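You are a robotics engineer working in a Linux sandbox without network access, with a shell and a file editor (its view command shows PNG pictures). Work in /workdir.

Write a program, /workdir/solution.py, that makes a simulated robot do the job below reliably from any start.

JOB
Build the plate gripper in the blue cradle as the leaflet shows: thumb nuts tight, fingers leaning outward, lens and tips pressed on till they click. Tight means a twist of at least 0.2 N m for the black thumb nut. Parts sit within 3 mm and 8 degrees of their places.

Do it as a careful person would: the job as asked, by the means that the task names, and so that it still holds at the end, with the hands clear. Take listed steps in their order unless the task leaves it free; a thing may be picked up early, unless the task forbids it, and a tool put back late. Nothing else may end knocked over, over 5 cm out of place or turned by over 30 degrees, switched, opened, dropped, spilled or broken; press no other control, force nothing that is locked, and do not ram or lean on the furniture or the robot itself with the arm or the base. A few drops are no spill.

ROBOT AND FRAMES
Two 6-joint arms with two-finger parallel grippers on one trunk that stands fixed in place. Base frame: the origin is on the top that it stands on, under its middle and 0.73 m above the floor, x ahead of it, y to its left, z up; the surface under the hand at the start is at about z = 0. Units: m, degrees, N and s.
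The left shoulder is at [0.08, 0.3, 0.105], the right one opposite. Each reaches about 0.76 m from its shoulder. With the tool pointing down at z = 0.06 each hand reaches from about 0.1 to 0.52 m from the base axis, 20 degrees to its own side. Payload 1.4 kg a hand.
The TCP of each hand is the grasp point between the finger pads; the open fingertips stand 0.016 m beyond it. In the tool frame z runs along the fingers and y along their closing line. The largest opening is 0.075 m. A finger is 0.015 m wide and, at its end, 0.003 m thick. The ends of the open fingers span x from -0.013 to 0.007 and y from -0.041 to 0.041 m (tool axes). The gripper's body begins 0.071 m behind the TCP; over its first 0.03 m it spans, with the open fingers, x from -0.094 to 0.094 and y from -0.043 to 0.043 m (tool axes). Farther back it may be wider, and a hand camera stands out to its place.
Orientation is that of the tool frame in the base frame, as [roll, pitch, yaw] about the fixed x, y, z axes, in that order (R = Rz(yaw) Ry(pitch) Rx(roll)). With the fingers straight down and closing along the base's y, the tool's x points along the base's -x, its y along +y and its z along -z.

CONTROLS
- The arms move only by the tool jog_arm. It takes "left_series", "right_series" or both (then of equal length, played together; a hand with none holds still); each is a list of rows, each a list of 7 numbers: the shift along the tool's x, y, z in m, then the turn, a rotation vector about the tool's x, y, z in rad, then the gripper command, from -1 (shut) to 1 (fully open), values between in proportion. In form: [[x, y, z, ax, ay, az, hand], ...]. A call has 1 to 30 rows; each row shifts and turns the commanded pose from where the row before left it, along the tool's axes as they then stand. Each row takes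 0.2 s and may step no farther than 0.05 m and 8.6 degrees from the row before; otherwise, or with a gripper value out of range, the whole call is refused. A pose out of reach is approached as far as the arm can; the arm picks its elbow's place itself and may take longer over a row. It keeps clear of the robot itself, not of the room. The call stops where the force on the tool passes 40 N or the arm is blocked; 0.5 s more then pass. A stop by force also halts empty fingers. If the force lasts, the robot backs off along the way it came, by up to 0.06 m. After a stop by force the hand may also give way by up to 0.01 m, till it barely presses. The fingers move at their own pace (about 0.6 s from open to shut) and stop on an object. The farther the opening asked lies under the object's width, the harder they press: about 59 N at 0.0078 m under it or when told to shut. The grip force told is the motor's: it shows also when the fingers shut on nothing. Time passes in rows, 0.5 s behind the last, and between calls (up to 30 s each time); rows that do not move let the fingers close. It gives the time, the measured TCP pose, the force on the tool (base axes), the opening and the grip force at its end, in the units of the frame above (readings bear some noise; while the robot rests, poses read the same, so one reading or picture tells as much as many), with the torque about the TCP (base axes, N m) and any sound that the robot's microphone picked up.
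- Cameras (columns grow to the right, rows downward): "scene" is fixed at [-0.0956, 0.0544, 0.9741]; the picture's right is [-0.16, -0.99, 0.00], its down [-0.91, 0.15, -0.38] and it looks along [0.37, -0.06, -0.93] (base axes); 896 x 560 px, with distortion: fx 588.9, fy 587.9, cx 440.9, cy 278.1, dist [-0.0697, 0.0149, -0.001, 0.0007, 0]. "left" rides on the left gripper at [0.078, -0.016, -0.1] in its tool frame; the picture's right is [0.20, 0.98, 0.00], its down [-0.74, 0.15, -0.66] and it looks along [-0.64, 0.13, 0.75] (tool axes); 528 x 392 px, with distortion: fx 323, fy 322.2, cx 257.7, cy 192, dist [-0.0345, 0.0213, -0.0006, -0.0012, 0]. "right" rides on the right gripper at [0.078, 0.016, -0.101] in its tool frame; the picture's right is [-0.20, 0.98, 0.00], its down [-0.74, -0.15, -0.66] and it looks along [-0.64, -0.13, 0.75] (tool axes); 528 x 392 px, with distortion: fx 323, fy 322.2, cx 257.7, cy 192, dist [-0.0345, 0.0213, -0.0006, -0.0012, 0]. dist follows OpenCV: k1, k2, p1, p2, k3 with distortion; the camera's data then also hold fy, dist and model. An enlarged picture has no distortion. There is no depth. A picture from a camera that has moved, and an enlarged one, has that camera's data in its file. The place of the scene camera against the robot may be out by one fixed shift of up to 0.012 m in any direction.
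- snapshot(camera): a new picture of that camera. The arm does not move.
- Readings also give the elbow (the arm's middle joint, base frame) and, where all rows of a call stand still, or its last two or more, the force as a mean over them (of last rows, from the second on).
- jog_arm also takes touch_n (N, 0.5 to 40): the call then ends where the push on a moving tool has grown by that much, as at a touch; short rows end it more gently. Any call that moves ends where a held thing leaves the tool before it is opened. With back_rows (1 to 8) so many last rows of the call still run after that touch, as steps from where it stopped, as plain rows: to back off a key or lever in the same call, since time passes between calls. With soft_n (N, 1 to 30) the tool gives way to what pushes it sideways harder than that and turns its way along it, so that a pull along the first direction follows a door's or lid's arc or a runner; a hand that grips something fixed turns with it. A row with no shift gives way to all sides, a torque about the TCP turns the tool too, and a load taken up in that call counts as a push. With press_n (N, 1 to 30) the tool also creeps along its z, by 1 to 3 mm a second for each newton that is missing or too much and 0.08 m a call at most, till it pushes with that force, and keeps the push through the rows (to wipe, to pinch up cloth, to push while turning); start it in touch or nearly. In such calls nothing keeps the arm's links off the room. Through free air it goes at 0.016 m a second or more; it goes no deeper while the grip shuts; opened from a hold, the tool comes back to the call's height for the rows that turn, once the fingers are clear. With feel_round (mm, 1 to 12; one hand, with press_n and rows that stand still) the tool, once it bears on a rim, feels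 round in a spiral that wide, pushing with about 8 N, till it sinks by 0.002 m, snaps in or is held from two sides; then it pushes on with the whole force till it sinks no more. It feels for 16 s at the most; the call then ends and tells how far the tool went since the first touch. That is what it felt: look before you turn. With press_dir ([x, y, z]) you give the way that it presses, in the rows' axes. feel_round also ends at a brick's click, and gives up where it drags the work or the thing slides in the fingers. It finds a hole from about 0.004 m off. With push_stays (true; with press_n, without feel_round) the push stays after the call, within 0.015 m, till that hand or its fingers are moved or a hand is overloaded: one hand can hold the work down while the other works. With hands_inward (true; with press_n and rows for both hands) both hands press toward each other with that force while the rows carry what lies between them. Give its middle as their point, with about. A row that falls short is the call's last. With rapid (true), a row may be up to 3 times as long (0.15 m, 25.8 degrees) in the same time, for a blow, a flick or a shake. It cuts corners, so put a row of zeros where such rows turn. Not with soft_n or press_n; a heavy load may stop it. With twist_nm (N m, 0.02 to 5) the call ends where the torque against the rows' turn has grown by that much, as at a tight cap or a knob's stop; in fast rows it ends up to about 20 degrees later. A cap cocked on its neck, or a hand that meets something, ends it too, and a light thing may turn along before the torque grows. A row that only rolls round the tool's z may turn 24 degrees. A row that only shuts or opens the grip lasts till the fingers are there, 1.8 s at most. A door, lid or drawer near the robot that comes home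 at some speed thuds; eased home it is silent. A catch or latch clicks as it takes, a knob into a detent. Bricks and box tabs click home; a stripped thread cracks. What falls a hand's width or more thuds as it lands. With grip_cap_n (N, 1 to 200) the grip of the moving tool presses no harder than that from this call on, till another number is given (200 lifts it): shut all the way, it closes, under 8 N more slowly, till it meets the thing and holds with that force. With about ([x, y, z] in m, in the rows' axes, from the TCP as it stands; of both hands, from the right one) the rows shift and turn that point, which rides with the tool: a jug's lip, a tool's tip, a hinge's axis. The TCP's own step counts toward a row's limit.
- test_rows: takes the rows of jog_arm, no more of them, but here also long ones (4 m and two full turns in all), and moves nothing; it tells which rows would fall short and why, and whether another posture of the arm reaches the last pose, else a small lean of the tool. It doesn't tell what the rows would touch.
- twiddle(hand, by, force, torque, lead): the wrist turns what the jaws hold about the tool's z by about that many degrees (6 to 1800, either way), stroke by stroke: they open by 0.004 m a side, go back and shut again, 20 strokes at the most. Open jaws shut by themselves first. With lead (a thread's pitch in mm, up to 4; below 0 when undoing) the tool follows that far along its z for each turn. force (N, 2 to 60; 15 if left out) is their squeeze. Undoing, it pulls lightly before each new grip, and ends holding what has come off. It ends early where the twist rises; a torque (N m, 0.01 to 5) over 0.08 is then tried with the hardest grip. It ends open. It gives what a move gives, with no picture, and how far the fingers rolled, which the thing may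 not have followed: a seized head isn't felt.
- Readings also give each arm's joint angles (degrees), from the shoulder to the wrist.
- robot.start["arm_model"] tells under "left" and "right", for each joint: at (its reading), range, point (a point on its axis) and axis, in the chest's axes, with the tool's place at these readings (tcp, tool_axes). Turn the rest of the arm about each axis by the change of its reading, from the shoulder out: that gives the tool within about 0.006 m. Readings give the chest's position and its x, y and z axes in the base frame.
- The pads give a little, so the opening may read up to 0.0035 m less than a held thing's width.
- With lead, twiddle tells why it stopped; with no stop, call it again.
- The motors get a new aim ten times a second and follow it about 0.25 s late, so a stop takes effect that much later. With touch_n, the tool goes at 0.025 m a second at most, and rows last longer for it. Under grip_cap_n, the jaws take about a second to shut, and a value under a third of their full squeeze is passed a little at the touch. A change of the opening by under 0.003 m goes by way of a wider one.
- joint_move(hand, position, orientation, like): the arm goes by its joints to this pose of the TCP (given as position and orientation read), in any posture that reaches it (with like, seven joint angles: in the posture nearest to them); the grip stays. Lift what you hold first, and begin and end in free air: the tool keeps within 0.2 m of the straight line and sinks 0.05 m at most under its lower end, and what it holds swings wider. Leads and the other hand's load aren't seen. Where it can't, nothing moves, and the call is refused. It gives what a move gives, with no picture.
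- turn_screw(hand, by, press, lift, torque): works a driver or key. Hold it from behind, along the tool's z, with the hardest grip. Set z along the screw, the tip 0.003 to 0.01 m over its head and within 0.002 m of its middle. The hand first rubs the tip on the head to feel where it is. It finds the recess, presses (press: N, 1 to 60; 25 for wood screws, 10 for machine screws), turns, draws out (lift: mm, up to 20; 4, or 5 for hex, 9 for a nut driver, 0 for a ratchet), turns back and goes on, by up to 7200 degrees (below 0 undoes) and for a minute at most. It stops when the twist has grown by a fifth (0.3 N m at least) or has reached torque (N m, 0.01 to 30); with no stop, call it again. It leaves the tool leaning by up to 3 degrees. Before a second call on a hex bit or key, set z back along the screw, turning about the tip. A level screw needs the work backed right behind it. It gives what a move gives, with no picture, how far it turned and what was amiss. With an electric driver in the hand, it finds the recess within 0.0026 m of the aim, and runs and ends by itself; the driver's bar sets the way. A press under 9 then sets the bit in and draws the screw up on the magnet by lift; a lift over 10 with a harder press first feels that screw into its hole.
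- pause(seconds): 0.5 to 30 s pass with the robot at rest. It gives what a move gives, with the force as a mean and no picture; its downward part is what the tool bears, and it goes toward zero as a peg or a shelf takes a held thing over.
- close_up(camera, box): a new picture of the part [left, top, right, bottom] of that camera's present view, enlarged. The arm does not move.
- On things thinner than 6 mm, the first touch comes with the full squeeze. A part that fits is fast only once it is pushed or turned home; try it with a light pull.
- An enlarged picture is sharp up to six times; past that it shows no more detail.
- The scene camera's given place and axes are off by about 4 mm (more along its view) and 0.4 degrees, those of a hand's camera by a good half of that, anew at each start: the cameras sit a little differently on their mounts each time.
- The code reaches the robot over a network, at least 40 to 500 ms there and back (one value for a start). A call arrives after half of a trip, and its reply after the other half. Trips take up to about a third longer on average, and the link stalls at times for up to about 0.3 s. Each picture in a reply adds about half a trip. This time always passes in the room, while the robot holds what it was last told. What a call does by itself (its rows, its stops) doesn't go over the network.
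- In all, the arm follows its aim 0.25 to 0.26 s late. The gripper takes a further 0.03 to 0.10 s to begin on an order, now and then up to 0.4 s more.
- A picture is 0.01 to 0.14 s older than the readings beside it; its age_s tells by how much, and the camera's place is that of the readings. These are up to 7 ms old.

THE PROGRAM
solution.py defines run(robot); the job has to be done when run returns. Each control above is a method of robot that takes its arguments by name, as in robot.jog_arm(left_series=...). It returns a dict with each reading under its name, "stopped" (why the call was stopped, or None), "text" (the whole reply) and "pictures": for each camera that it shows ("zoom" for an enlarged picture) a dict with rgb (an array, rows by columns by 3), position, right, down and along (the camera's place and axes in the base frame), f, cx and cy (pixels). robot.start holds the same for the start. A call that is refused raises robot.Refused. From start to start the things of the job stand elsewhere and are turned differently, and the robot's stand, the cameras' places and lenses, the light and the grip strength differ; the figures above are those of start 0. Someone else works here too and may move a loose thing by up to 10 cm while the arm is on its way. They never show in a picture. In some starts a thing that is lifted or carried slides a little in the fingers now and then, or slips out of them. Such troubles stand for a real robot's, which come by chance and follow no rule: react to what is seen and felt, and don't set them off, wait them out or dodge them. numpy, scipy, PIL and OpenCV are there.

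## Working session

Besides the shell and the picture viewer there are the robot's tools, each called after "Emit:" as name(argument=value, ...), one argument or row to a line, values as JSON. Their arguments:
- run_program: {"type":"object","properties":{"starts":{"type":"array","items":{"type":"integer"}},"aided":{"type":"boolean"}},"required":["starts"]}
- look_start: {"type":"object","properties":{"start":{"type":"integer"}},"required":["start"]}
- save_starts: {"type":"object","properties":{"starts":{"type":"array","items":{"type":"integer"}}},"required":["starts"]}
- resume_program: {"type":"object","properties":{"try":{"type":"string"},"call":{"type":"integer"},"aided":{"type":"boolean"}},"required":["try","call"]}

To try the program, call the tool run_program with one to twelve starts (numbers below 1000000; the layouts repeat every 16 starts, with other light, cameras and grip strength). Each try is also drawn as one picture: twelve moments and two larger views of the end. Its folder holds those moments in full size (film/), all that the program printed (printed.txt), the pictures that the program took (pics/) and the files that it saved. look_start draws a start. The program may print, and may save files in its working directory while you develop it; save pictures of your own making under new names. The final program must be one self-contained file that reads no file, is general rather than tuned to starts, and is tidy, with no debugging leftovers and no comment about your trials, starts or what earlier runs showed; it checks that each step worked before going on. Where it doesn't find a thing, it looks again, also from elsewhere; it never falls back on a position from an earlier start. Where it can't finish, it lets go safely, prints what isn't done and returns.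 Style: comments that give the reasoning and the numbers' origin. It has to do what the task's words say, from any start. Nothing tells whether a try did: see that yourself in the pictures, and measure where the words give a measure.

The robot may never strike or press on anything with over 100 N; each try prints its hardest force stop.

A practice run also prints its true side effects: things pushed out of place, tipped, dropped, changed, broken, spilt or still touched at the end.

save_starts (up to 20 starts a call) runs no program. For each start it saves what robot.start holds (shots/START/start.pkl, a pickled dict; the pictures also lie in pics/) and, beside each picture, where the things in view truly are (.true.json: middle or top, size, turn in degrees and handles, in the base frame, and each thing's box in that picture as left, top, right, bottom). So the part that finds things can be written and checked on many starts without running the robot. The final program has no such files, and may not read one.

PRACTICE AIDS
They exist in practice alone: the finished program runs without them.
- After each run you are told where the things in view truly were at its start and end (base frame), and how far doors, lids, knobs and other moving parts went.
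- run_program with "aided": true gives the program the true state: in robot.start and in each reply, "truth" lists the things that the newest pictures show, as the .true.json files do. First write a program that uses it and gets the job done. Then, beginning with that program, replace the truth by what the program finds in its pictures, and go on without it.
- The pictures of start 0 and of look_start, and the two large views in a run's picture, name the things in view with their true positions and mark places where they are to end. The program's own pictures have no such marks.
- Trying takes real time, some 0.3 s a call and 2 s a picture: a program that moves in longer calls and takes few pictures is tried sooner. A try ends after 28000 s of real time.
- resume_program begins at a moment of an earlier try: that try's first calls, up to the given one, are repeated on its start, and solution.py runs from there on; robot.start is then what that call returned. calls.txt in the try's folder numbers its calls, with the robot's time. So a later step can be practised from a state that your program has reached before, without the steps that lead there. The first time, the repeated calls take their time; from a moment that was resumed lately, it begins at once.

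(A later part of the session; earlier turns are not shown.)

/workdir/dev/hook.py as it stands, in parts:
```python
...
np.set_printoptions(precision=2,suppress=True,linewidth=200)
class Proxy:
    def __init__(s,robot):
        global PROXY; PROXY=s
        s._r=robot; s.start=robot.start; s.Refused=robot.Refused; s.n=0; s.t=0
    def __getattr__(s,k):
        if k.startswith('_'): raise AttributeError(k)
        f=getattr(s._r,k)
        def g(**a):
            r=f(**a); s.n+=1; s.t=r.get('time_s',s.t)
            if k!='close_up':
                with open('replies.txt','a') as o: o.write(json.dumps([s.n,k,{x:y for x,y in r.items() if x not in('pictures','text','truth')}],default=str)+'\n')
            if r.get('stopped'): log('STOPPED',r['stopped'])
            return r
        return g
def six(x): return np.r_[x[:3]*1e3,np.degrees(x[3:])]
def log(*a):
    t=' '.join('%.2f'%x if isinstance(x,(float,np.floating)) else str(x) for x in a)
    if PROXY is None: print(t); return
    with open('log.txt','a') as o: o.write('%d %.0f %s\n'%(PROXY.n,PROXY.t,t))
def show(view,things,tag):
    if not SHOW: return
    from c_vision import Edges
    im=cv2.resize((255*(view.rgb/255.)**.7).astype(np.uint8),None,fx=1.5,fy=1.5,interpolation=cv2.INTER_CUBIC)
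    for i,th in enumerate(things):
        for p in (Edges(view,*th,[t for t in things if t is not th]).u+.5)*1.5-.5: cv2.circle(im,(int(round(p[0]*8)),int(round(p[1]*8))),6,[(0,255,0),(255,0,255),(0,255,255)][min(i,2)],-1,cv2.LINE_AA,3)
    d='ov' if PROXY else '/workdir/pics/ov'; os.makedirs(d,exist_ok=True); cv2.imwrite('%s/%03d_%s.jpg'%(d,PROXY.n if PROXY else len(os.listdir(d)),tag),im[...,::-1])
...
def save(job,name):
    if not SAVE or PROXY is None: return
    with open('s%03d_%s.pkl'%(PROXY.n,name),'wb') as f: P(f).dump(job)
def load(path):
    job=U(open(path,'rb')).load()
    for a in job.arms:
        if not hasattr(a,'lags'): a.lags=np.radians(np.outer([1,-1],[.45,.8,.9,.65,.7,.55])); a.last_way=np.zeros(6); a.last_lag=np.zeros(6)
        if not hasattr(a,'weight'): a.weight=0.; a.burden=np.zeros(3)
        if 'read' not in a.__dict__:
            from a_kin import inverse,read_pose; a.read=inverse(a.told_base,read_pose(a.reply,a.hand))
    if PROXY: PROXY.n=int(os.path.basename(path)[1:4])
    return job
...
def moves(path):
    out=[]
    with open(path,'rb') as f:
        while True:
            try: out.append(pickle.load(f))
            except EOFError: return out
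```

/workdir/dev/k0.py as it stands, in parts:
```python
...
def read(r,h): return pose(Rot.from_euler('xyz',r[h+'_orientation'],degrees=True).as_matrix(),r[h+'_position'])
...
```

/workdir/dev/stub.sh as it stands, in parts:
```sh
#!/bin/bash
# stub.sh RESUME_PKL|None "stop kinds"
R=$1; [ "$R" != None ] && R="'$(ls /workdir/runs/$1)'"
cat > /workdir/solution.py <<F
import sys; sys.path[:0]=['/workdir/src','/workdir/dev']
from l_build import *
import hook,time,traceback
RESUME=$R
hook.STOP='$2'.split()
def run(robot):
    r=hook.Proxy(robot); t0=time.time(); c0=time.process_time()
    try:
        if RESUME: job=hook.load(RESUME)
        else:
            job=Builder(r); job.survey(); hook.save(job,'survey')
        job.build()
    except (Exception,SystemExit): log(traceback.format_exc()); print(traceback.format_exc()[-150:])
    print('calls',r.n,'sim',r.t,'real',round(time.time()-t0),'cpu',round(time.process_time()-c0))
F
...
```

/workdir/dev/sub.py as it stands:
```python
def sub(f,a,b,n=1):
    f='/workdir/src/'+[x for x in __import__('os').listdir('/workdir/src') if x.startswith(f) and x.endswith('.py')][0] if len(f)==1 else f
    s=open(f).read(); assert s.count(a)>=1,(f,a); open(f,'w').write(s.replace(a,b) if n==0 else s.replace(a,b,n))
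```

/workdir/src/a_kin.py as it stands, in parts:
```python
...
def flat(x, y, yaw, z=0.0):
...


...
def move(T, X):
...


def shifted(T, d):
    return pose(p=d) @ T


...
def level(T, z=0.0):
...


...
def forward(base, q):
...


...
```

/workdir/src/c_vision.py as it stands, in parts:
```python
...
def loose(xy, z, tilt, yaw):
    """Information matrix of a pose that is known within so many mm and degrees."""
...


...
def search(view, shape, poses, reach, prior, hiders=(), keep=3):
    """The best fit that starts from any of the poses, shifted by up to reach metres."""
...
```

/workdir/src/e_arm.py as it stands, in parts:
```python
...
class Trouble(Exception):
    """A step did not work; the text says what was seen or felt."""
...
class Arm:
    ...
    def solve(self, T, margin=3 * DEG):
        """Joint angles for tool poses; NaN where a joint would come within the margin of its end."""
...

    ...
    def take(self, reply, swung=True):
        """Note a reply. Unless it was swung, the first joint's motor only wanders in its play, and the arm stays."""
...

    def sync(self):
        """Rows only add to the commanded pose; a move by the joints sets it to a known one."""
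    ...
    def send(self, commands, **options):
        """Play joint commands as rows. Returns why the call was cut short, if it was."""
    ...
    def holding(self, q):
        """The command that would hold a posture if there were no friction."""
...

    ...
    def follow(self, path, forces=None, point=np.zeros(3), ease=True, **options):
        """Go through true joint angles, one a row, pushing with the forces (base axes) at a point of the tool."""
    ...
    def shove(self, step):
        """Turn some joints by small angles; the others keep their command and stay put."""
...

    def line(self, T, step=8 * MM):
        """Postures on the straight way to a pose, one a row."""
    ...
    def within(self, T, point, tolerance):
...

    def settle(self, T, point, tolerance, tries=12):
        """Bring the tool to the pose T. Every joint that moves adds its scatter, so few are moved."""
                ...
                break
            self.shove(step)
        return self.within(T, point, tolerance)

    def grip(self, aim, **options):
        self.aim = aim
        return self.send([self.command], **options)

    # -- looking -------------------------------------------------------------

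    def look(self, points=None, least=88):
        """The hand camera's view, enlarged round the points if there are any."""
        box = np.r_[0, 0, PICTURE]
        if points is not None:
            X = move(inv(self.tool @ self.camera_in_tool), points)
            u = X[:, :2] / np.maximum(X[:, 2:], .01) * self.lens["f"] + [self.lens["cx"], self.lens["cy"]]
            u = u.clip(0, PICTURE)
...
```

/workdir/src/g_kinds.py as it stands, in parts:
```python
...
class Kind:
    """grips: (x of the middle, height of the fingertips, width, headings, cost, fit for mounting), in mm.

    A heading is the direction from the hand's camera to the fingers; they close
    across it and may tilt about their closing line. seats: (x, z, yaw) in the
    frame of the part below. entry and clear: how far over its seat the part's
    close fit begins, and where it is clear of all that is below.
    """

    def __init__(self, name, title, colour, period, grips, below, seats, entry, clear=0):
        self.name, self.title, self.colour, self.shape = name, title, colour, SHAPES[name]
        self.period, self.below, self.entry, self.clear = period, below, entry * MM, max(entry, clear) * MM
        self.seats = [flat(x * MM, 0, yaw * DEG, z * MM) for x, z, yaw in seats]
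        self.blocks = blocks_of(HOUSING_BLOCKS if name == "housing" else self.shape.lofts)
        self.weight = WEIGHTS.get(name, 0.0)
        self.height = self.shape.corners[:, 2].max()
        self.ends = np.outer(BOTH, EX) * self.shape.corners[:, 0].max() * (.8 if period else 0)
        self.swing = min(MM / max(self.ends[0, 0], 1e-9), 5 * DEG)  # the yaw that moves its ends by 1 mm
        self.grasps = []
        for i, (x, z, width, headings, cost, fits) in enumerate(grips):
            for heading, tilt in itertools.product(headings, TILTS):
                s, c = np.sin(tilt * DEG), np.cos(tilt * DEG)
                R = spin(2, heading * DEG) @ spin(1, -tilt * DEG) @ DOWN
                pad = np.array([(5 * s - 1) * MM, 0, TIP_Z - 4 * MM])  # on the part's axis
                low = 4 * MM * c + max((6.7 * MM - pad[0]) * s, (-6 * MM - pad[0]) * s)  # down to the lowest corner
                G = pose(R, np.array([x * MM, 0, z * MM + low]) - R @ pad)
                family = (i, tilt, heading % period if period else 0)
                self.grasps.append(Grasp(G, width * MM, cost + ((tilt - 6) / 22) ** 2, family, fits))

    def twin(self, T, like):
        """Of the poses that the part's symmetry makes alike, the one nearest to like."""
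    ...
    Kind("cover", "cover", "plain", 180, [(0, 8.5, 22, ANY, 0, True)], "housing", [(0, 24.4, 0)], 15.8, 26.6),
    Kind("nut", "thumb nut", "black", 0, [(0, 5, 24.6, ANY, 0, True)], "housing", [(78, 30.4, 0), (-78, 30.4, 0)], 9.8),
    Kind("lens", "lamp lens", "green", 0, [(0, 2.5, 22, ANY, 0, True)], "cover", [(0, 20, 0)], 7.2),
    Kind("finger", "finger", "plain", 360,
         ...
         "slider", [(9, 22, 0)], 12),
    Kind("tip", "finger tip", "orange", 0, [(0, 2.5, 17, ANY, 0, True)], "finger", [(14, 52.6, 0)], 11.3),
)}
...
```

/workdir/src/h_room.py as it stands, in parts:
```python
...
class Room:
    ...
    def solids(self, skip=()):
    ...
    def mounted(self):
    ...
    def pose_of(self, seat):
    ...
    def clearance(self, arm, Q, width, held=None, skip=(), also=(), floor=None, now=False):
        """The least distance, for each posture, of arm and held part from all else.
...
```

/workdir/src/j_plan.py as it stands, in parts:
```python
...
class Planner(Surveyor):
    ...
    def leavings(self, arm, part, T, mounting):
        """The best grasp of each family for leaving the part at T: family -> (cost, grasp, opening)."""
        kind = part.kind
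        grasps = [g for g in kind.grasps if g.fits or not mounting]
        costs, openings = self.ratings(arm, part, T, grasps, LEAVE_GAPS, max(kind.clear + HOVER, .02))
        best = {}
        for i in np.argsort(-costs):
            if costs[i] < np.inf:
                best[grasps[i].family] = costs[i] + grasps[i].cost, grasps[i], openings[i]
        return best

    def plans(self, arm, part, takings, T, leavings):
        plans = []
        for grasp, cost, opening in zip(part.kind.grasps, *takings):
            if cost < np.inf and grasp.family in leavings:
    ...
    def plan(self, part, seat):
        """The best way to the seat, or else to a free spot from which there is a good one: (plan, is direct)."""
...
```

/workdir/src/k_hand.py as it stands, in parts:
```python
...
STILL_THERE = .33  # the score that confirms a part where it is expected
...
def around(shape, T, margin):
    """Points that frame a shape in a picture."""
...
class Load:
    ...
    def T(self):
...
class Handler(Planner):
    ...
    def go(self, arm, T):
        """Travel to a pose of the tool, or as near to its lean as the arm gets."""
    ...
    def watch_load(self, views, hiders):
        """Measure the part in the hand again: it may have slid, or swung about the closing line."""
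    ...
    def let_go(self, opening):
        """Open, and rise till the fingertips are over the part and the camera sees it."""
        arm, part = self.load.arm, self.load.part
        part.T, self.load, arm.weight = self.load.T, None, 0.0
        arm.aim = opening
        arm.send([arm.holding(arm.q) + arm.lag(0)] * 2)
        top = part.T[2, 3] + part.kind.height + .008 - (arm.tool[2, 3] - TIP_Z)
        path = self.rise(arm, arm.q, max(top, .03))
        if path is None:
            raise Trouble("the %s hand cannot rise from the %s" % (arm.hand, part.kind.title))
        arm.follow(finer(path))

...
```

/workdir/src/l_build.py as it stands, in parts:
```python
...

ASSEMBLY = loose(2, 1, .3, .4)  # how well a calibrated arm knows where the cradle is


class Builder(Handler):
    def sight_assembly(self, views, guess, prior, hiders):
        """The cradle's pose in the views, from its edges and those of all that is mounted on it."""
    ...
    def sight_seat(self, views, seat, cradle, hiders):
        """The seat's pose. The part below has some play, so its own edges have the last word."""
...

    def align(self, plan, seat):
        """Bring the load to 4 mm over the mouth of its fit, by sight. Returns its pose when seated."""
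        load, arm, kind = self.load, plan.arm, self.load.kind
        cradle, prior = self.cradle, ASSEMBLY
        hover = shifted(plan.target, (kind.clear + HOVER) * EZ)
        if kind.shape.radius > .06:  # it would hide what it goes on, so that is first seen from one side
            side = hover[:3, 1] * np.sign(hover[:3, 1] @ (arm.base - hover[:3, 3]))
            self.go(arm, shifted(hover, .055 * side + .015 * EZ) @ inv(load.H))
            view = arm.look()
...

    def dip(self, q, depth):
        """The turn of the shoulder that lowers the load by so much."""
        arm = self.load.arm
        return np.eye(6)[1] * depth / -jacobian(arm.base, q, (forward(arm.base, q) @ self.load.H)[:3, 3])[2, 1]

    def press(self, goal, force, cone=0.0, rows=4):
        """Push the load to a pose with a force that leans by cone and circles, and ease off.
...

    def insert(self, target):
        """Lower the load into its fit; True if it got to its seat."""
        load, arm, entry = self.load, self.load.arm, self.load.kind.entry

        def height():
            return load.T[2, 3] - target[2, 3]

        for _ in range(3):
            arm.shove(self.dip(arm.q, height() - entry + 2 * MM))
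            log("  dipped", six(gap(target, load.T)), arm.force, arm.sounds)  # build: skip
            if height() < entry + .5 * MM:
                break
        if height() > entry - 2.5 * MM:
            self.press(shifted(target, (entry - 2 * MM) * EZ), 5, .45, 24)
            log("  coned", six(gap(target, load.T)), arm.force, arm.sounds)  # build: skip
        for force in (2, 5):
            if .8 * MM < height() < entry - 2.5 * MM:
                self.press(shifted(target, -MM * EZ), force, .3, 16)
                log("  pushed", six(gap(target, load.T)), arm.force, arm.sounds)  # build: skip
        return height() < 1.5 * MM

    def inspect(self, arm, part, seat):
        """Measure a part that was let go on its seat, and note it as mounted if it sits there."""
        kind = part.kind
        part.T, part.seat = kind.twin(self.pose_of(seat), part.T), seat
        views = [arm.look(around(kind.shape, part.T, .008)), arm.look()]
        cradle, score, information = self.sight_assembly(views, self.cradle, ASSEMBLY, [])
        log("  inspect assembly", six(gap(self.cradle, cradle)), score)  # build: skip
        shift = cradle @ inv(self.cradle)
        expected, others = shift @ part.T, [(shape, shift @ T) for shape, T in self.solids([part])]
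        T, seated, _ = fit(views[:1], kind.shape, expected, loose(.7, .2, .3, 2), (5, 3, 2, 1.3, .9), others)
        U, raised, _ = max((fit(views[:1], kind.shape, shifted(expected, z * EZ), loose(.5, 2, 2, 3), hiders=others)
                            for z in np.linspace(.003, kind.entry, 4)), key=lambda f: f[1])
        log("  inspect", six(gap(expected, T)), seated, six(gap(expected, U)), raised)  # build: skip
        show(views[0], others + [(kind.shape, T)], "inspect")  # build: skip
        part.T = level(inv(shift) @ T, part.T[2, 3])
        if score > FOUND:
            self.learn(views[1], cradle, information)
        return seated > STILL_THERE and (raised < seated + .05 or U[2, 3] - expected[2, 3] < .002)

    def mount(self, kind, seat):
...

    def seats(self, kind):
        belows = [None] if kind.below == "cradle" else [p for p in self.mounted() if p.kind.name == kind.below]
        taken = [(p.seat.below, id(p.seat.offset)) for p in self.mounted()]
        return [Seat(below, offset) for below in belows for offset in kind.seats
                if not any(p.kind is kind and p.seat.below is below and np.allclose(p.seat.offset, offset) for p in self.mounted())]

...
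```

```bash
cd /workdir; grep -v trim runs/023_start0/log.txt | cut -c1-200
```

```text
620 1229 gripped off [-0.2 -1.5  1.5] q6 -78.4 lag [0.4 0.1 0.2] F [ 0.35 -0.42  0.76] T [-0.04, -0.01, 0.03] w 0.02 []
621 1238 turned off [-1.6 -1.6  1.5] q6 89.3 lag [2.1 0.9 1.5] F [ 3.5 -1.8  2.1] T [-0.01, 0.04, 0.08] w 0.02 []
627 1252 gripped off [ 0.3 -1.7  1.9] q6 -78.4 lag [0.3 0.1 0.3] F [-0.45  0.92 -0.21] T [-0.07, -0.03, -0.02] w 0.02 []
628 1260 turned off [-1.5 -2.   1.3] q6 89.4 lag [1.6 1.1 1.6] F [ 3.2 -3.5  2.6] T [0.15, 0.07, 0.05] w 0.02 []
633 1274 gripped off [-0.5 -1.9  1.5] q6 -78.5 lag [ 0.6 -0.1  0.4] F [ 0.28 -0.33 -0.15] T [0.05, 0.01, -0.04] w 0.02 []
634 1282 turned off [-0.5 -1.2  0.6] q6 89.0 lag [1.7 1.4 1.8] F [ 3.3 -3.3  1.9] T [0.03, 0.0, 0.04] w 0.02 []
639 1295 gripped off [ 0.9 -1.6  1. ] q6 -78.6 lag [0.5 0.  0.6] F [ 0.33 -0.04 -0.05] T [-0.03, 0.02, 0.03] w 0.02 []
640 1303 turned off [-3.1 -3.2  0.4] q6 88.9 lag [1.2 0.7 2. ] F [ 1.4 -3.4  0.8] T [0.01, -0.04, 0.12] w 0.02 []
644 1314 gripped off [ 1.3 -0.8  0.7] q6 -78.6 lag [ 0.3 -0.   0.6] F [ 0.58 -0.99  0.  ] T [0.13, 0.03, 0.05] w 0.02 []
645 1316 STOPPED stopped in row 3 (left hand): the torque grew by the amount asked; the commanded pose is now the measured one
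645 1316 stopped in row 3 (left hand): the torque grew by the amount asked; the commanded pose is now the measured one
645 1316 stop off [ 1.6 -0.7  0.3] q6 -72.1 lag [0. 0. 0.] F [-0.3  0.7  0. ] T [-0.1, -0.08, -0.19] w 0.02 []
646 1317 step1 off [ 2.1 -0.   0.3] q6 -72.7 lag [-0.2  0.2  2.9] F [-0.91  0.67 -0.21] T [-0.08, -0.09, -0.02] w 0.02 []
647 1318 step2 off [2.2 0.2 0.5] q6 -72.3 lag [-0.3  0.2  4. ] F [-0.75  0.53  0.37] T [0.03, 0.07, 0.12] w 0.02 []
648 1320 step3 off [2.6 0.1 0.5] q6 -71.1 lag [-0.2  0.3  4.2] F [-0.4   0.03 -0.05] T [0.13, 0.03, 0.18] w 0.02 []
649 1321 step4 off [3.4 0.1 0.5] q6 -69.7 lag [0.  0.4 4.3] F [-0.6  -0.64 -0.03] T [0.12, 0.07, 0.23] w 0.02 []
650 1323 step5 off [ 3.4 -0.1  0.5] q6 -68.3 lag [0.1 0.3 4.3] F [-1.17  0.42  0.13] T [0.1, 0.01, 0.22] w 0.02 []
651 1324 step6 off [ 3.5 -0.1  0.4] q6 -66.8 lag [0.1 0.2 4.4] F [-2.02  1.27 -0.03] T [0.08, -0.03, 0.2] w 0.02 []
652 1326 step7 off [ 3.5 -0.3  0.4] q6 -65.5 lag [0.2 0.2 4.6] F [-1.47  0.83 -0.2 ] T [0.12, 0.0, 0.24] w 0.02 []
653 1327 step8 off [ 3.9 -0.1  0.4] q6 -64.1 lag [0.2 0.2 4.6] F [-1.92  1.55 -0.12] T [0.07, -0.02, 0.24] w 0.02 []
656 1332 step1 off [ 2.9 -0.5  0.5] q6 -65.7 lag [ 0.2 -0.1  2.2] F [-0.21 -0.25  0.06] T [-0.12, -0.02, -0.06] w 0.02 []
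657 1333 step2 off [ 3.  -0.3  0.5] q6 -65.5 lag [0.1 0.  3.5] F [-0.16  0.   -0.02] T [-0.01, -0.06, 0.12] w 0.02 []
658 1334 step3 off [ 3.8 -0.1  0.5] q6 -64.7 lag [0.  0.2 4.2] F [-0.98  0.11 -0.23] T [0.04, -0.02, 0.16] w 0.02 []
659 1336 step4 off [ 4.  -0.2  0.5] q6 -63.7 lag [0.2 0.2 4.6] F [-1.09 -1.31  0.11] T [0.37, 0.02, 0.26] w 0.02 []
660 1337 step5 off [4.3 0.1 0.5] q6 -62.7 lag [0.1 0.3 5.2] F [-2.05 -0.27  0.06] T [0.34, 0.08, 0.26] w 0.02 []
661 1338 step6 off [ 4.3 -0.1  0.5] q6 -61.2 lag [0.2 0.2 5.1] F [-1.61 -0.59 -0.43] T [0.38, 0.06, 0.26] w 0.02 []
662 1340 step7 off [4.6 0.2 0.4] q6 -60.0 lag [0.2 0.2 5.4] F [-2.78  0.5  -0.09] T [0.35, 0.06, 0.31] w 0.02 []
663 1341 step8 off [5.  0.2 0.5] q6 -58.6 lag [0.3 0.2 5.4] F [-2.64 -0.14 -0.16] T [0.36, 0.03, 0.32] w 0.02 []
664 1343 step9 off [5.  0.4 0.4] q6 -57.2 lag [0.3 0.2 5.5] F [-2.43 -0.19  0.15] T [0.35, 0.05, 0.34] w 0.02 []
665 1344 step10 off [5.3 0.4 0.4] q6 -56.0 lag [0.4 0.2 5.7] F [-2.52 -0.44 -0.16] T [0.39, 0.06, 0.36] w 0.02 []
666 1345 step11 off [ 2.8 -1.6  0.3] q6 -54.6 lag [0.3 0.2 5.8] F [-2.33 -0.15  0.2 ] T [0.41, 0.03, 0.4] w 0.02 []
667 1347 step12 off [ 3.1 -1.5  0.3] q6 -53.1 lag [0.4 0.2 5.8] F [-2.96  0.27 -0.13] T [0.36, 0.02, 0.4] w 0.02 []
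668 1348 step13 off [ 3.2 -1.4  0.4] q6 -51.7 lag [0.3 0.1 5.8] F [-3.2   1.04 -0.01] T [0.32, 0.0, 0.38] w 0.02 []
669 1350 step14 off [ 3.4 -1.2  0.4] q6 -50.3 lag [0.5 0.1 6. ] F [-3.15  0.85  0.1 ] T [0.32, 0.0, 0.42] w 0.02 []
```

```bash
cd /workdir; cat > solution.py <<'E'
import sys; sys.path[:0]=['/workdir/src','/workdir/dev']
from l_build import *
import hook,time,traceback
def run(robot):
    r=hook.Proxy(robot); job=hook.load('/workdir/runs/023_start0/s645_snug.pkl'); r.n=669
    load=job.load; arm=load.arm; kind=load.kind
    arm.command=hook.moves('/workdir/runs/023_start0/moves.pkl')[-2]['path'][-1]; arm.take(robot.start)
    def st(tag): log(tag,'q6 %.1f'%(arm.read[5]/DEG),'F',arm.force,'T',arm.reply[arm.hand+'_ft_torque'],'w %.4f'%arm.width,arm.sounds); arm.sounds=[]
    N=level(load.T,load.T[2,3]); G2=inv(N)@arm.tool; c0=arm.command-arm.holding(arm.q)
    for i in range(1,26):
        q=arm.solve(N@flat(0,0,-i*5*DEG)@G2,DEG); arm.send([arm.holding(q)+c0]*2); st('step%d'%i)
        if 'crack' in arm.reply['text']: log(arm.reply['text']); log([k for k in arm.reply]); break
    arm.aim=.042; arm.send([arm.holding(arm.q)+arm.lag(0)]*2)
E
```

```text
(no output)
```

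Emit:
resume_program(
  try="023_start0",
  call=669,
)

```text
start 0: the program ran to its end; ended at 1382 s after 26 calls; force stops 0; side effects: none; picture: runs/024_start0/film.png
truly, at the start (base frame, m): drive motor middle [0.193, 0.126, 0.025], turned -164.0 degrees; gripper housing middle [0.323, 0.263, 0.02], turned -22.0 degrees; crank disc middle [0.406, 0.086, 0.008], turned 112.0 degrees; gripper cover middle [0.38, -0.088, 0.014], turned -82.0 degrees; jaw slider middle [0.472, -0.058, 0.017], turned -112.0 degrees; gripper finger middle [0.384, -0.281, 0.032], turned 104.0 degrees; jaw slider middle [0.386, -0.221, 0.017], turned -98.0 degrees; gripper finger middle [0.219, -0.21, 0.032], turned 161.0 degrees; lamp lens middle [0.18, -0.316, 0.009], turned 111.0 degrees; black thumb nut middle [0.322, 0.062, 0.008], turned -141.0 degrees; finger tip middle [0.359, -0.383, 0.009], turned -60.0 degrees; black thumb nut middle [0.441, -0.275, 0.008], turned 70.0 degrees; finger tip middle [0.505, -0.144, 0.009], turned -67.0 degrees; leaflet middle [0.634, -0.12, 0.133], turned -90.0 degrees
truly, at the end (base frame, m): gripper housing middle [0.295, -0.12, 0.062], turned -90.0 degrees; gripper cover middle [0.294, -0.12, 0.08], turned -90.0 degrees; jaw slider middle [0.294, -0.144, 0.076], turned -90.0 degrees; gripper finger middle [0.384, -0.281, 0.032], turned 104.0 degrees; jaw slider middle [0.295, -0.097, 0.076], turned 90.0 degrees; gripper finger middle [0.219, -0.21, 0.032], turned 161.0 degrees; lamp lens middle [0.18, -0.316, 0.009], turned 111.0 degrees; black thumb nut middle [0.295, -0.042, 0.081], turned 137.0 degrees; finger tip middle [0.359, -0.383, 0.009], turned -60.0 degrees; black thumb nut middle [0.441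, -0.275, 0.008], turned 70.0 degrees; finger tip middle [0.505, -0.144, 0.009], turned -67.0 degrees; leaflet middle [0.634, -0.12, 0.133], turned -90.0 degrees; standard vial middle [0.285, -0.74, 0.033], turned -90.0 degrees; tool module middle [0.26, -0.821, 0.021], turned -84.0 degrees
```

```bash
cd /workdir; grep -v trim runs/024_start0/log.txt | cut -c1-400
```

```text
670 1352 step1 q6 -44.7 F [-3.6  1.  -0.4] T [0.44, -0.03, 0.54] w 0.0238 []
671 1353 step2 q6 -40.0 F [-3.5 -0.1 -0.2] T [0.44, -0.04, 0.63] w 0.0239 []
672 1354 step3 q6 -35.7 F [-4.   1.2  0.5] T [0.5, -0.06, 0.68] w 0.0239 []
673 1355 step4 q6 -31.5 F [-4.6  1.4 -0.6] T [0.46, -0.06, 0.73] w 0.0239 []
674 1356 step5 q6 -26.4 F [-4.2  1.3 -1. ] T [0.27, 0.01, 0.82] w 0.0239 []
675 1358 step6 q6 -21.7 F [-3.1  1.2  1.2] T [0.3, -0.01, 0.71] w 0.0239 []
676 1359 step7 q6 -16.4 F [-3.1  1.8  0.1] T [0.24, 0.0, 0.64] w 0.0238 []
677 1360 step8 q6 -11.8 F [-2.3  1.4  0.3] T [0.26, 0.02, 0.65] w 0.0238 []
678 1361 step9 q6 -7.9 F [-3.2  1.   0.6] T [0.3, -0.07, 0.87] w 0.0239 []
679 1362 step10 q6 -3.7 F [-3.5  0.8  0.5] T [0.32, -0.11, 0.89] w 0.0239 []
680 1364 step11 q6 1.1 F [-2.5  0.4  0.6] T [0.19, -0.04, 0.93] w 0.0242 []
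681 1365 step12 q6 6.7 F [-3.4 -1.1 -0.3] T [0.26, -0.05, 0.79] w 0.0242 []
682 1366 step13 q6 12.4 F [-1.9 -2.6 -0.3] T [0.16, -0.07, 0.64] w 0.0241 []
683 1368 step14 q6 17.6 F [-3.2  0.8 -0.4] T [0.06, -0.12, 0.54] w 0.0239 []
684 1369 step15 q6 21.0 F [-2.2 -0.5 -0.4] T [0.08, -0.15, 0.8] w 0.0239 []
685 1370 step16 q6 25.3 F [-4.6  0.5  0.6] T [0.12, -0.14, 0.86] w 0.0237 []
686 1371 step17 q6 30.0 F [-3.5  1.5 -0.9] T [0.0, -0.06, 0.82] w 0.0239 []
687 1372 step18 q6 35.9 F [-3.  -0.1  0.2] T [0.07, -0.05, 0.66] w 0.0238 []
688 1374 step19 q6 41.0 F [-3.8  1.  -0.2] T [0.03, -0.13, 0.66] w 0.0238 []
689 1375 step20 q6 44.7 F [-2.9  0.  -0.1] T [0.04, -0.13, 0.88] w 0.0239 []
690 1376 step21 q6 49.0 F [-2.4 -1.2  0.7] T [0.05, -0.03, 0.88] w 0.0239 []
691 1377 step22 q6 54.7 F [-2.4 -1.8  1. ] T [-0.01, -0.17, 0.81] w 0.0245 []
692 1378 step23 q6 60.5 F [-2.1 -0.8  0.5] T [0.05, -0.15, 0.63] w 0.0244 []
693 1380 step24 q6 66.3 F [-1.9 -2.1  1.5] T [0.02, -0.11, 0.56] w 0.0241 []
694 1381 step25 q6 69.7 F [-0.5 -2.4  2.9] T [0.0, -0.15, 0.82] w 0.0240 []
```

```bash
cd /workdir; python - <<'E'
import sys; sys.path.insert(0,'dev')
from sub import sub
s=open('src/l_build.py').read()
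a=s.index('    def align('); b=s.index('    def dip(')
s=s[:a]+'''    def align(self, plan, seat, aim):
        """Bring the load to 4 mm over the mouth of its fit, by sight. Returns its pose when seated.

        aim is added to where the seat is seen.
        """
        load, arm, kind = self.load, plan.arm, self.load.kind
        cradle, prior = self.cradle, ASSEMBLY
        hover = shifted(plan.target, (kind.clear + HOVER) * EZ)
        if kind.shape.radius > .06:  # it would hide what it goes on, so that is first seen from one side
            side = hover[:3, 1] * np.sign(hover[:3, 1] @ (arm.base - hover[:3, 3]))
            self.go(arm, shifted(hover, .055 * side + .015 * EZ) @ inv(load.H))
            view = arm.look()
            cradle, score, information = self.sight_assembly([view], cradle, prior, [(kind.shape, load.T)])
            log("  aside", six(gap(self.cradle, cradle)), score)  # build: skip
            show(view, [(s, cradle @ inv(self.cradle) @ T) for s, T in self.solids()] + [(kind.shape, load.T)], "aside")  # build: skip
            prior = loose(.7, .4, .15, .15)
        self.go(arm, cradle @ inv(self.cradle) @ hover @ inv(load.H))
        for attempt in range(7):
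            frame = np.r_[around(kind.shape, load.T, .006), around(kind.shape, plan.target, .006)]
            views = [arm.look(frame)] + ([arm.look()] if attempt == 0 and kind.shape.radius < .06 else [])
            self.watch_load(views[:1], [])
            held = [(kind.shape, views[0].tool @ load.H)]
            cradle, score, _ = self.sight_assembly(views, cradle, prior, held)
            log("  assembly", six(gap(self.cradle, cradle)), score)  # build: skip
            if score < .25:
                raise Trouble("the place for the %s is not to be made out" % kind.title)
            prior = loose(.5, .2, .08, .12)
            target = shifted(self.sight_seat(views, seat, cradle, held), aim)
            target = kind.twin(level(target, target[2, 3]), plan.target)
            show(views[0], held + [(s, cradle @ inv(self.cradle) @ T) for s, T in self.solids([load.part])], "align")  # build: skip
            # The last 4 mm are gone by the shoulder alone, which leaves the other joints where they are.
            q = arm.line(shifted(target, kind.entry * EZ) @ inv(load.H))[-1]
            goal, foot = forward(arm.base, q + self.dip(q, -4 * MM)), load.H[:3, 3]
            tolerance = np.array([.5, 2, min(1.5, 1.2 * kind.swing / DEG), .45 * kind.swing / DEG])
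            log("  off", six(gap(goal @ load.H, load.T)))  # build: skip
            if attempt == 6 or attempt and arm.within(goal, foot, (1.1 + .2 * attempt) * tolerance):
                return target
            if kind.clear > kind.entry and not attempt:
                arm.settle(shifted(goal, (kind.clear - kind.entry + .002) * EZ), foot, 2.5 * tolerance)
            arm.settle(goal, foot, tolerance, 8)

'''+s[b:]
a=s.index('    def insert('); b=s.index('    def inspect(')
s=s[:a]+'''    def insert(self, target):
        """Lower the load into its fit, as far as a light push takes it. Returns its height over the seat."""
        load, arm, kind = self.load, self.load.arm, self.load.kind

        def height():
            return load.T[2, 3] - target[2, 3]

        for _ in range(3):
            arm.shove(self.dip(arm.q, height() - kind.entry + 2 * MM))
            log("  dipped", six(gap(target, load.T)), arm.force, arm.sounds)  # build: skip
            if height() < kind.entry + .5 * MM:
                break
        if height() > kind.entry - 2.5 * MM:
            self.press(shifted(target, (kind.entry - 2 * MM) * EZ), 5, .45, 24)
            log("  coned", six(gap(target, load.T)), arm.force, arm.sounds)  # build: skip
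        for force in (2, 5):
            if kind.rest + .8 * MM < height() < kind.entry - 1.5 * MM:
                self.press(shifted(target, (kind.rest - MM) * EZ), force, .3, 16)
                log("  pushed", six(gap(target, load.T)), arm.force, arm.sounds)  # build: skip
        return height()

    def snap(self, target):
        """Press harder and harder till the load clicks home."""
        load, arm = self.load, self.load.arm
        arm.sounds = []
        for force in (10, 15, 20, 26, 32):
            self.press(level(load.T, load.T[2, 3]), force, rows=8)
            log("  snap", force, six(gap(target, load.T)), arm.sounds)  # build: skip
            if any("click" in sound for sound in arm.sounds):
                return
        raise Trouble("the %s does not click" % load.kind.title)

    def arc(self, arm, T, step):
        """The postures that turn the tool about the upright through T, in steps, as far as it can go."""
        turns = flat(0, 0, step * np.arange(1, int(np.pi / abs(step)) + 1))
        Q = arm.solve(T @ turns @ inv(T) @ arm.tool, 5 * DEG)
        free = self.clearance(arm, Q, .042, skip=[self.load.part]) > 1.5 * MM
        return list(Q[:np.argmin(np.r_[free, False])])

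    def screw(self, plan, target):
        """Run the nut down stroke by stroke, clockwise from above, and tighten it.

        Once it bears on the cover its twist grows by 0.0125 N m a degree, and the jaws slip at 0.9 N m.
        """
        load, arm, kind = self.load, plan.arm, self.load.kind
        turned = 0.0

        def twist():
            return arm.reply[arm.hand + "_ft_torque"][2]

        while turned < 2.2 * np.pi * (kind.rest + 3 * MM) / PITCH:
            axis, roll = level(load.T, load.T[2, 3]), arm.q[5]
            try:
                stroke = self.arc(arm, axis, -6.8 * DEG)
                if stroke:
                    arm.follow(stroke, np.tile(-2 * EZ, (len(stroke), 1)), load.H[:3, 3], False, twist_nm=.2)
            except Trouble as trouble:
                if "torque" not in str(trouble):
                    raise
            if not arm.synced or twist() > .2:
                lead = arm.command - arm.holding(arm.q)
                for q in self.arc(arm, axis, -4 * DEG)[:12]:
                    arm.send([arm.holding(q) + lead] * 2)
                    log("   twist", twist(), arm.q[5] / DEG)  # build: skip
                    if twist() > TWIST:
                        return
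                arm.aim = .042
                arm.grip(.042)
                arm.sync()
            turned += arm.q[5] - roll
            log("  stroke", turned / DEG, six(gap(target, load.T))[:3], twist(), arm.width / MM)  # build: skip
            arm.release(.042)
            nut = shifted(target, max(kind.rest - turned / (2 * np.pi) * PITCH, 0) * EZ)
            arm.follow(self.arc(arm, axis, 6.8 * DEG))
            view = arm.look(around(kind.shape, nut, .008))
            T, score, _ = search(view, kind.shape, [nut], .006, loose(4, .15, .3, 10))
            log("   nut", six(gap(nut, T))[:3], score)  # build: skip
            show(view, [(kind.shape, T)], "nut")  # build: skip
            if score < STILL_THERE:
                raise Trouble("the %s is not on its stud" % kind.title)
            T = kind.twin(level(T, nut[2, 3]), arm.tool @ inv(plan.grasp.G))
            arm.settle(T @ plan.grasp.G, np.zeros(3), (1.5, 1.3, 2, 10), 5)
            load.H = inv(arm.tool) @ T
            arm.grip(0.0)
        raise Trouble("the %s does not get tight" % kind.title)

'''+s[b:]
a=s.index('            for _ in range(3):\n                target = self.align'); b=s.index('    def seats(')
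s=s[:a]+'''            self.fit_in(plan, seat)
            self.let_go(plan.release)
            self.inspect(plan.arm, part, seat)
            return

    def fit_in(self, plan, seat):
        load, arm, kind = self.load, plan.arm, self.load.kind
        aim = np.zeros(3)
        for _ in range(4):
            target = self.align(plan, seat, aim)
            hook.save(self, "aligned")  # build: skip
            if kind.name in hook.STOP: raise SystemExit  # build: skip
            height = self.insert(target)
            if height < kind.rest + 1.5 * MM:
                break
            # It rests on the rim. A camera errs along its line of sight, and the height shows by how much.
            sight = move(arm.tool, arm.mount[:3, 3]) - target[:3, 3]
            if height > kind.entry - 1.5 * MM:
                aim = aim + sight / sight[2] * np.clip(height - kind.entry, -2 * MM, 2 * MM)
            arm.follow(arm.line(shifted(target, (kind.clear + .004) * EZ) @ inv(load.H), 3 * MM))
        else:
            raise Trouble("the %s does not go into its place" % kind.title)
        if kind.name == "nut":
            self.screw(plan, target)
        elif kind.rest:
            self.snap(target)

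'''+s[b:]
s=s.replace("        taken = [(p.seat.below, id(p.seat.offset)) for p in self.mounted()]\n","")
s=s.replace("where the cradle is\n","where the cradle is\nPITCH = 1 * MM  # of the studs' thread\nTWIST = .45  # N m: twice what is asked, as the reading may be off by 0.15\n")
open('src/l_build.py','w').write(s)
sub('g','entry, clear=0):','entry, clear=0, rest=0):')
sub('g','''        self.weight = WEIGHTS.get(name, 0.0)''','''        self.rest, self.weight = rest * MM, WEIGHTS.get(name, 0.0)''')
sub('g','''close fit begins, and where it is clear of all that is below.''','''close fit begins, and where it is clear of all that is below; rest: where
    a thread or a catch stops it.''')
sub('g','(-78, 30.4, 0)], 9.8)','(-78, 30.4, 0)], 9.8, rest=6.6)')
sub('g','[(0, 20, 0)], 7.2)','[(0, 20, 0)], 7.2, rest=3.5)')
sub('g','[(14, 52.6, 0)], 11.3)','[(14, 52.6, 0)], 11.3, rest=4)')
sub('e','''    # -- looking''','''    def release(self, aim):
        """Open, and stop pushing and carrying, so that the hand stays where it is."""
        self.aim, self.weight = aim, 0.0
        self.send([self.holding(self.q) + self.lag(0)] * 2)

    # -- looking''')
sub('k','''        part.T, self.load, arm.weight = self.load.T, None, 0.0
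        arm.aim = opening
        arm.send([arm.holding(arm.q) + arm.lag(0)] * 2)
''','''        part.T, self.load = self.load.T, None
        arm.release(opening)
''')
sub('j','''                best[grasps[i].family] = costs[i] + grasps[i].cost, grasps[i], openings[i]
''','''                best[grasps[i].family] = costs[i] + grasps[i].cost, grasps[i], openings[i]
        if mounting and kind.name == "nut":  # it needs room for strokes of half a turn: twelve headings
            for family, (cost, grasp, opening) in best.items():
                count = sum(c < np.inf for g, c in zip(grasps, costs) if g.family == family)
                best[family] = cost + (max(13 - count, 0) / 4) ** 2, grasp, opening
''')
sub('/workdir/dev/hook.py',"    if PROXY: PROXY.n=","    from a_kin import level\n    for p in job.mounted(): p.T=level(p.T,job.pose_of(p.seat)[2,3])\n    if PROXY: PROXY.n=")
sub('/workdir/dev/hook.py',"            if r.get('stopped'):","            new=[x for x in r if x not in KEYS]; KEYS.update(new)\n            if s.k0 and new: log('NEWKEYS',{x:str(r[x])[:150] for x in new})\n            s.k0=True\n            if r.get('stopped'):")
sub('/workdir/dev/hook.py',"s.n=0; s.t=0","s.n=0; s.t=0; s.k0=False")
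sub('/workdir/dev/hook.py',"class Proxy:","KEYS={'pictures','left_mean force','right_mean force',\"left joints allow a turn about the tool's z of\",\"right joints allow a turn about the tool's z of\"}\nclass Proxy:")
E
dev/stub.sh 019_start0/s454_cover.pkl none
```

```text
RESUME='/workdir/runs/019_start0/s454_cover.pkl'
```

Emit:
resume_program(
  try="019_start0",
  call=454,
)

```text
start 0: the program ran to its end; ended at 1612 s after 308 calls; force stops 0; side effects: grip lens is still touched; picture: runs/025_start0/film.png
truly, at the start (base frame, m): drive motor middle [0.193, 0.126, 0.025], turned -164.0 degrees; gripper housing middle [0.323, 0.263, 0.02], turned -22.0 degrees; crank disc middle [0.406, 0.086, 0.008], turned 112.0 degrees; gripper cover middle [0.38, -0.088, 0.014], turned -82.0 degrees; jaw slider middle [0.472, -0.058, 0.017], turned -112.0 degrees; gripper finger middle [0.384, -0.281, 0.032], turned 104.0 degrees; jaw slider middle [0.386, -0.221, 0.017], turned -98.0 degrees; gripper finger middle [0.219, -0.21, 0.032], turned 161.0 degrees; lamp lens middle [0.18, -0.316, 0.009], turned 111.0 degrees; black thumb nut middle [0.322, 0.062, 0.008], turned -141.0 degrees; finger tip middle [0.359, -0.383, 0.009], turned -60.0 degrees; black thumb nut middle [0.441, -0.275, 0.008], turned 70.0 degrees; finger tip middle [0.505, -0.144, 0.009], turned -67.0 degrees; leaflet middle [0.634, -0.12, 0.133], turned -90.0 degrees
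truly, at the end (base frame, m): drive motor middle [0.295, -0.12, 0.033], turned -90.0 degrees; gripper housing middle [0.295, -0.12, 0.062], turned -90.0 degrees; gripper cover middle [0.296, -0.12, 0.08], turned -90.0 degrees; jaw slider middle [0.295, -0.144, 0.076], turned -91.0 degrees; gripper finger middle [0.384, -0.281, 0.032], turned 104.0 degrees; jaw slider middle [0.296, -0.097, 0.076], turned 90.0 degrees; gripper finger middle [0.219, -0.21, 0.032], turned 161.0 degrees; lamp lens middle [0.296, -0.12, 0.095], turned -176.0 degrees; black thumb nut middle [0.295, -0.042, 0.081], turned -173.0 degrees; finger tip middle [0.359, -0.383, 0.009], turned -60.0 degrees; black thumb nut middle [0.295, -0.198, 0.081], turned 55.0 degrees; finger tip middle [0.505, -0.144, 0.009], turned -67.0 degrees; leaflet middle [0.634, -0.12, 0.133], turned -90.0 degrees
"/workdir/src/l_build.py", line 121, in snap
    raise Trouble("the %s does not click" % load.kind.title)
e_arm.Trouble: the lamp lens does not click

calls 762 sim 1611.7 real 1107 cpu 48
```

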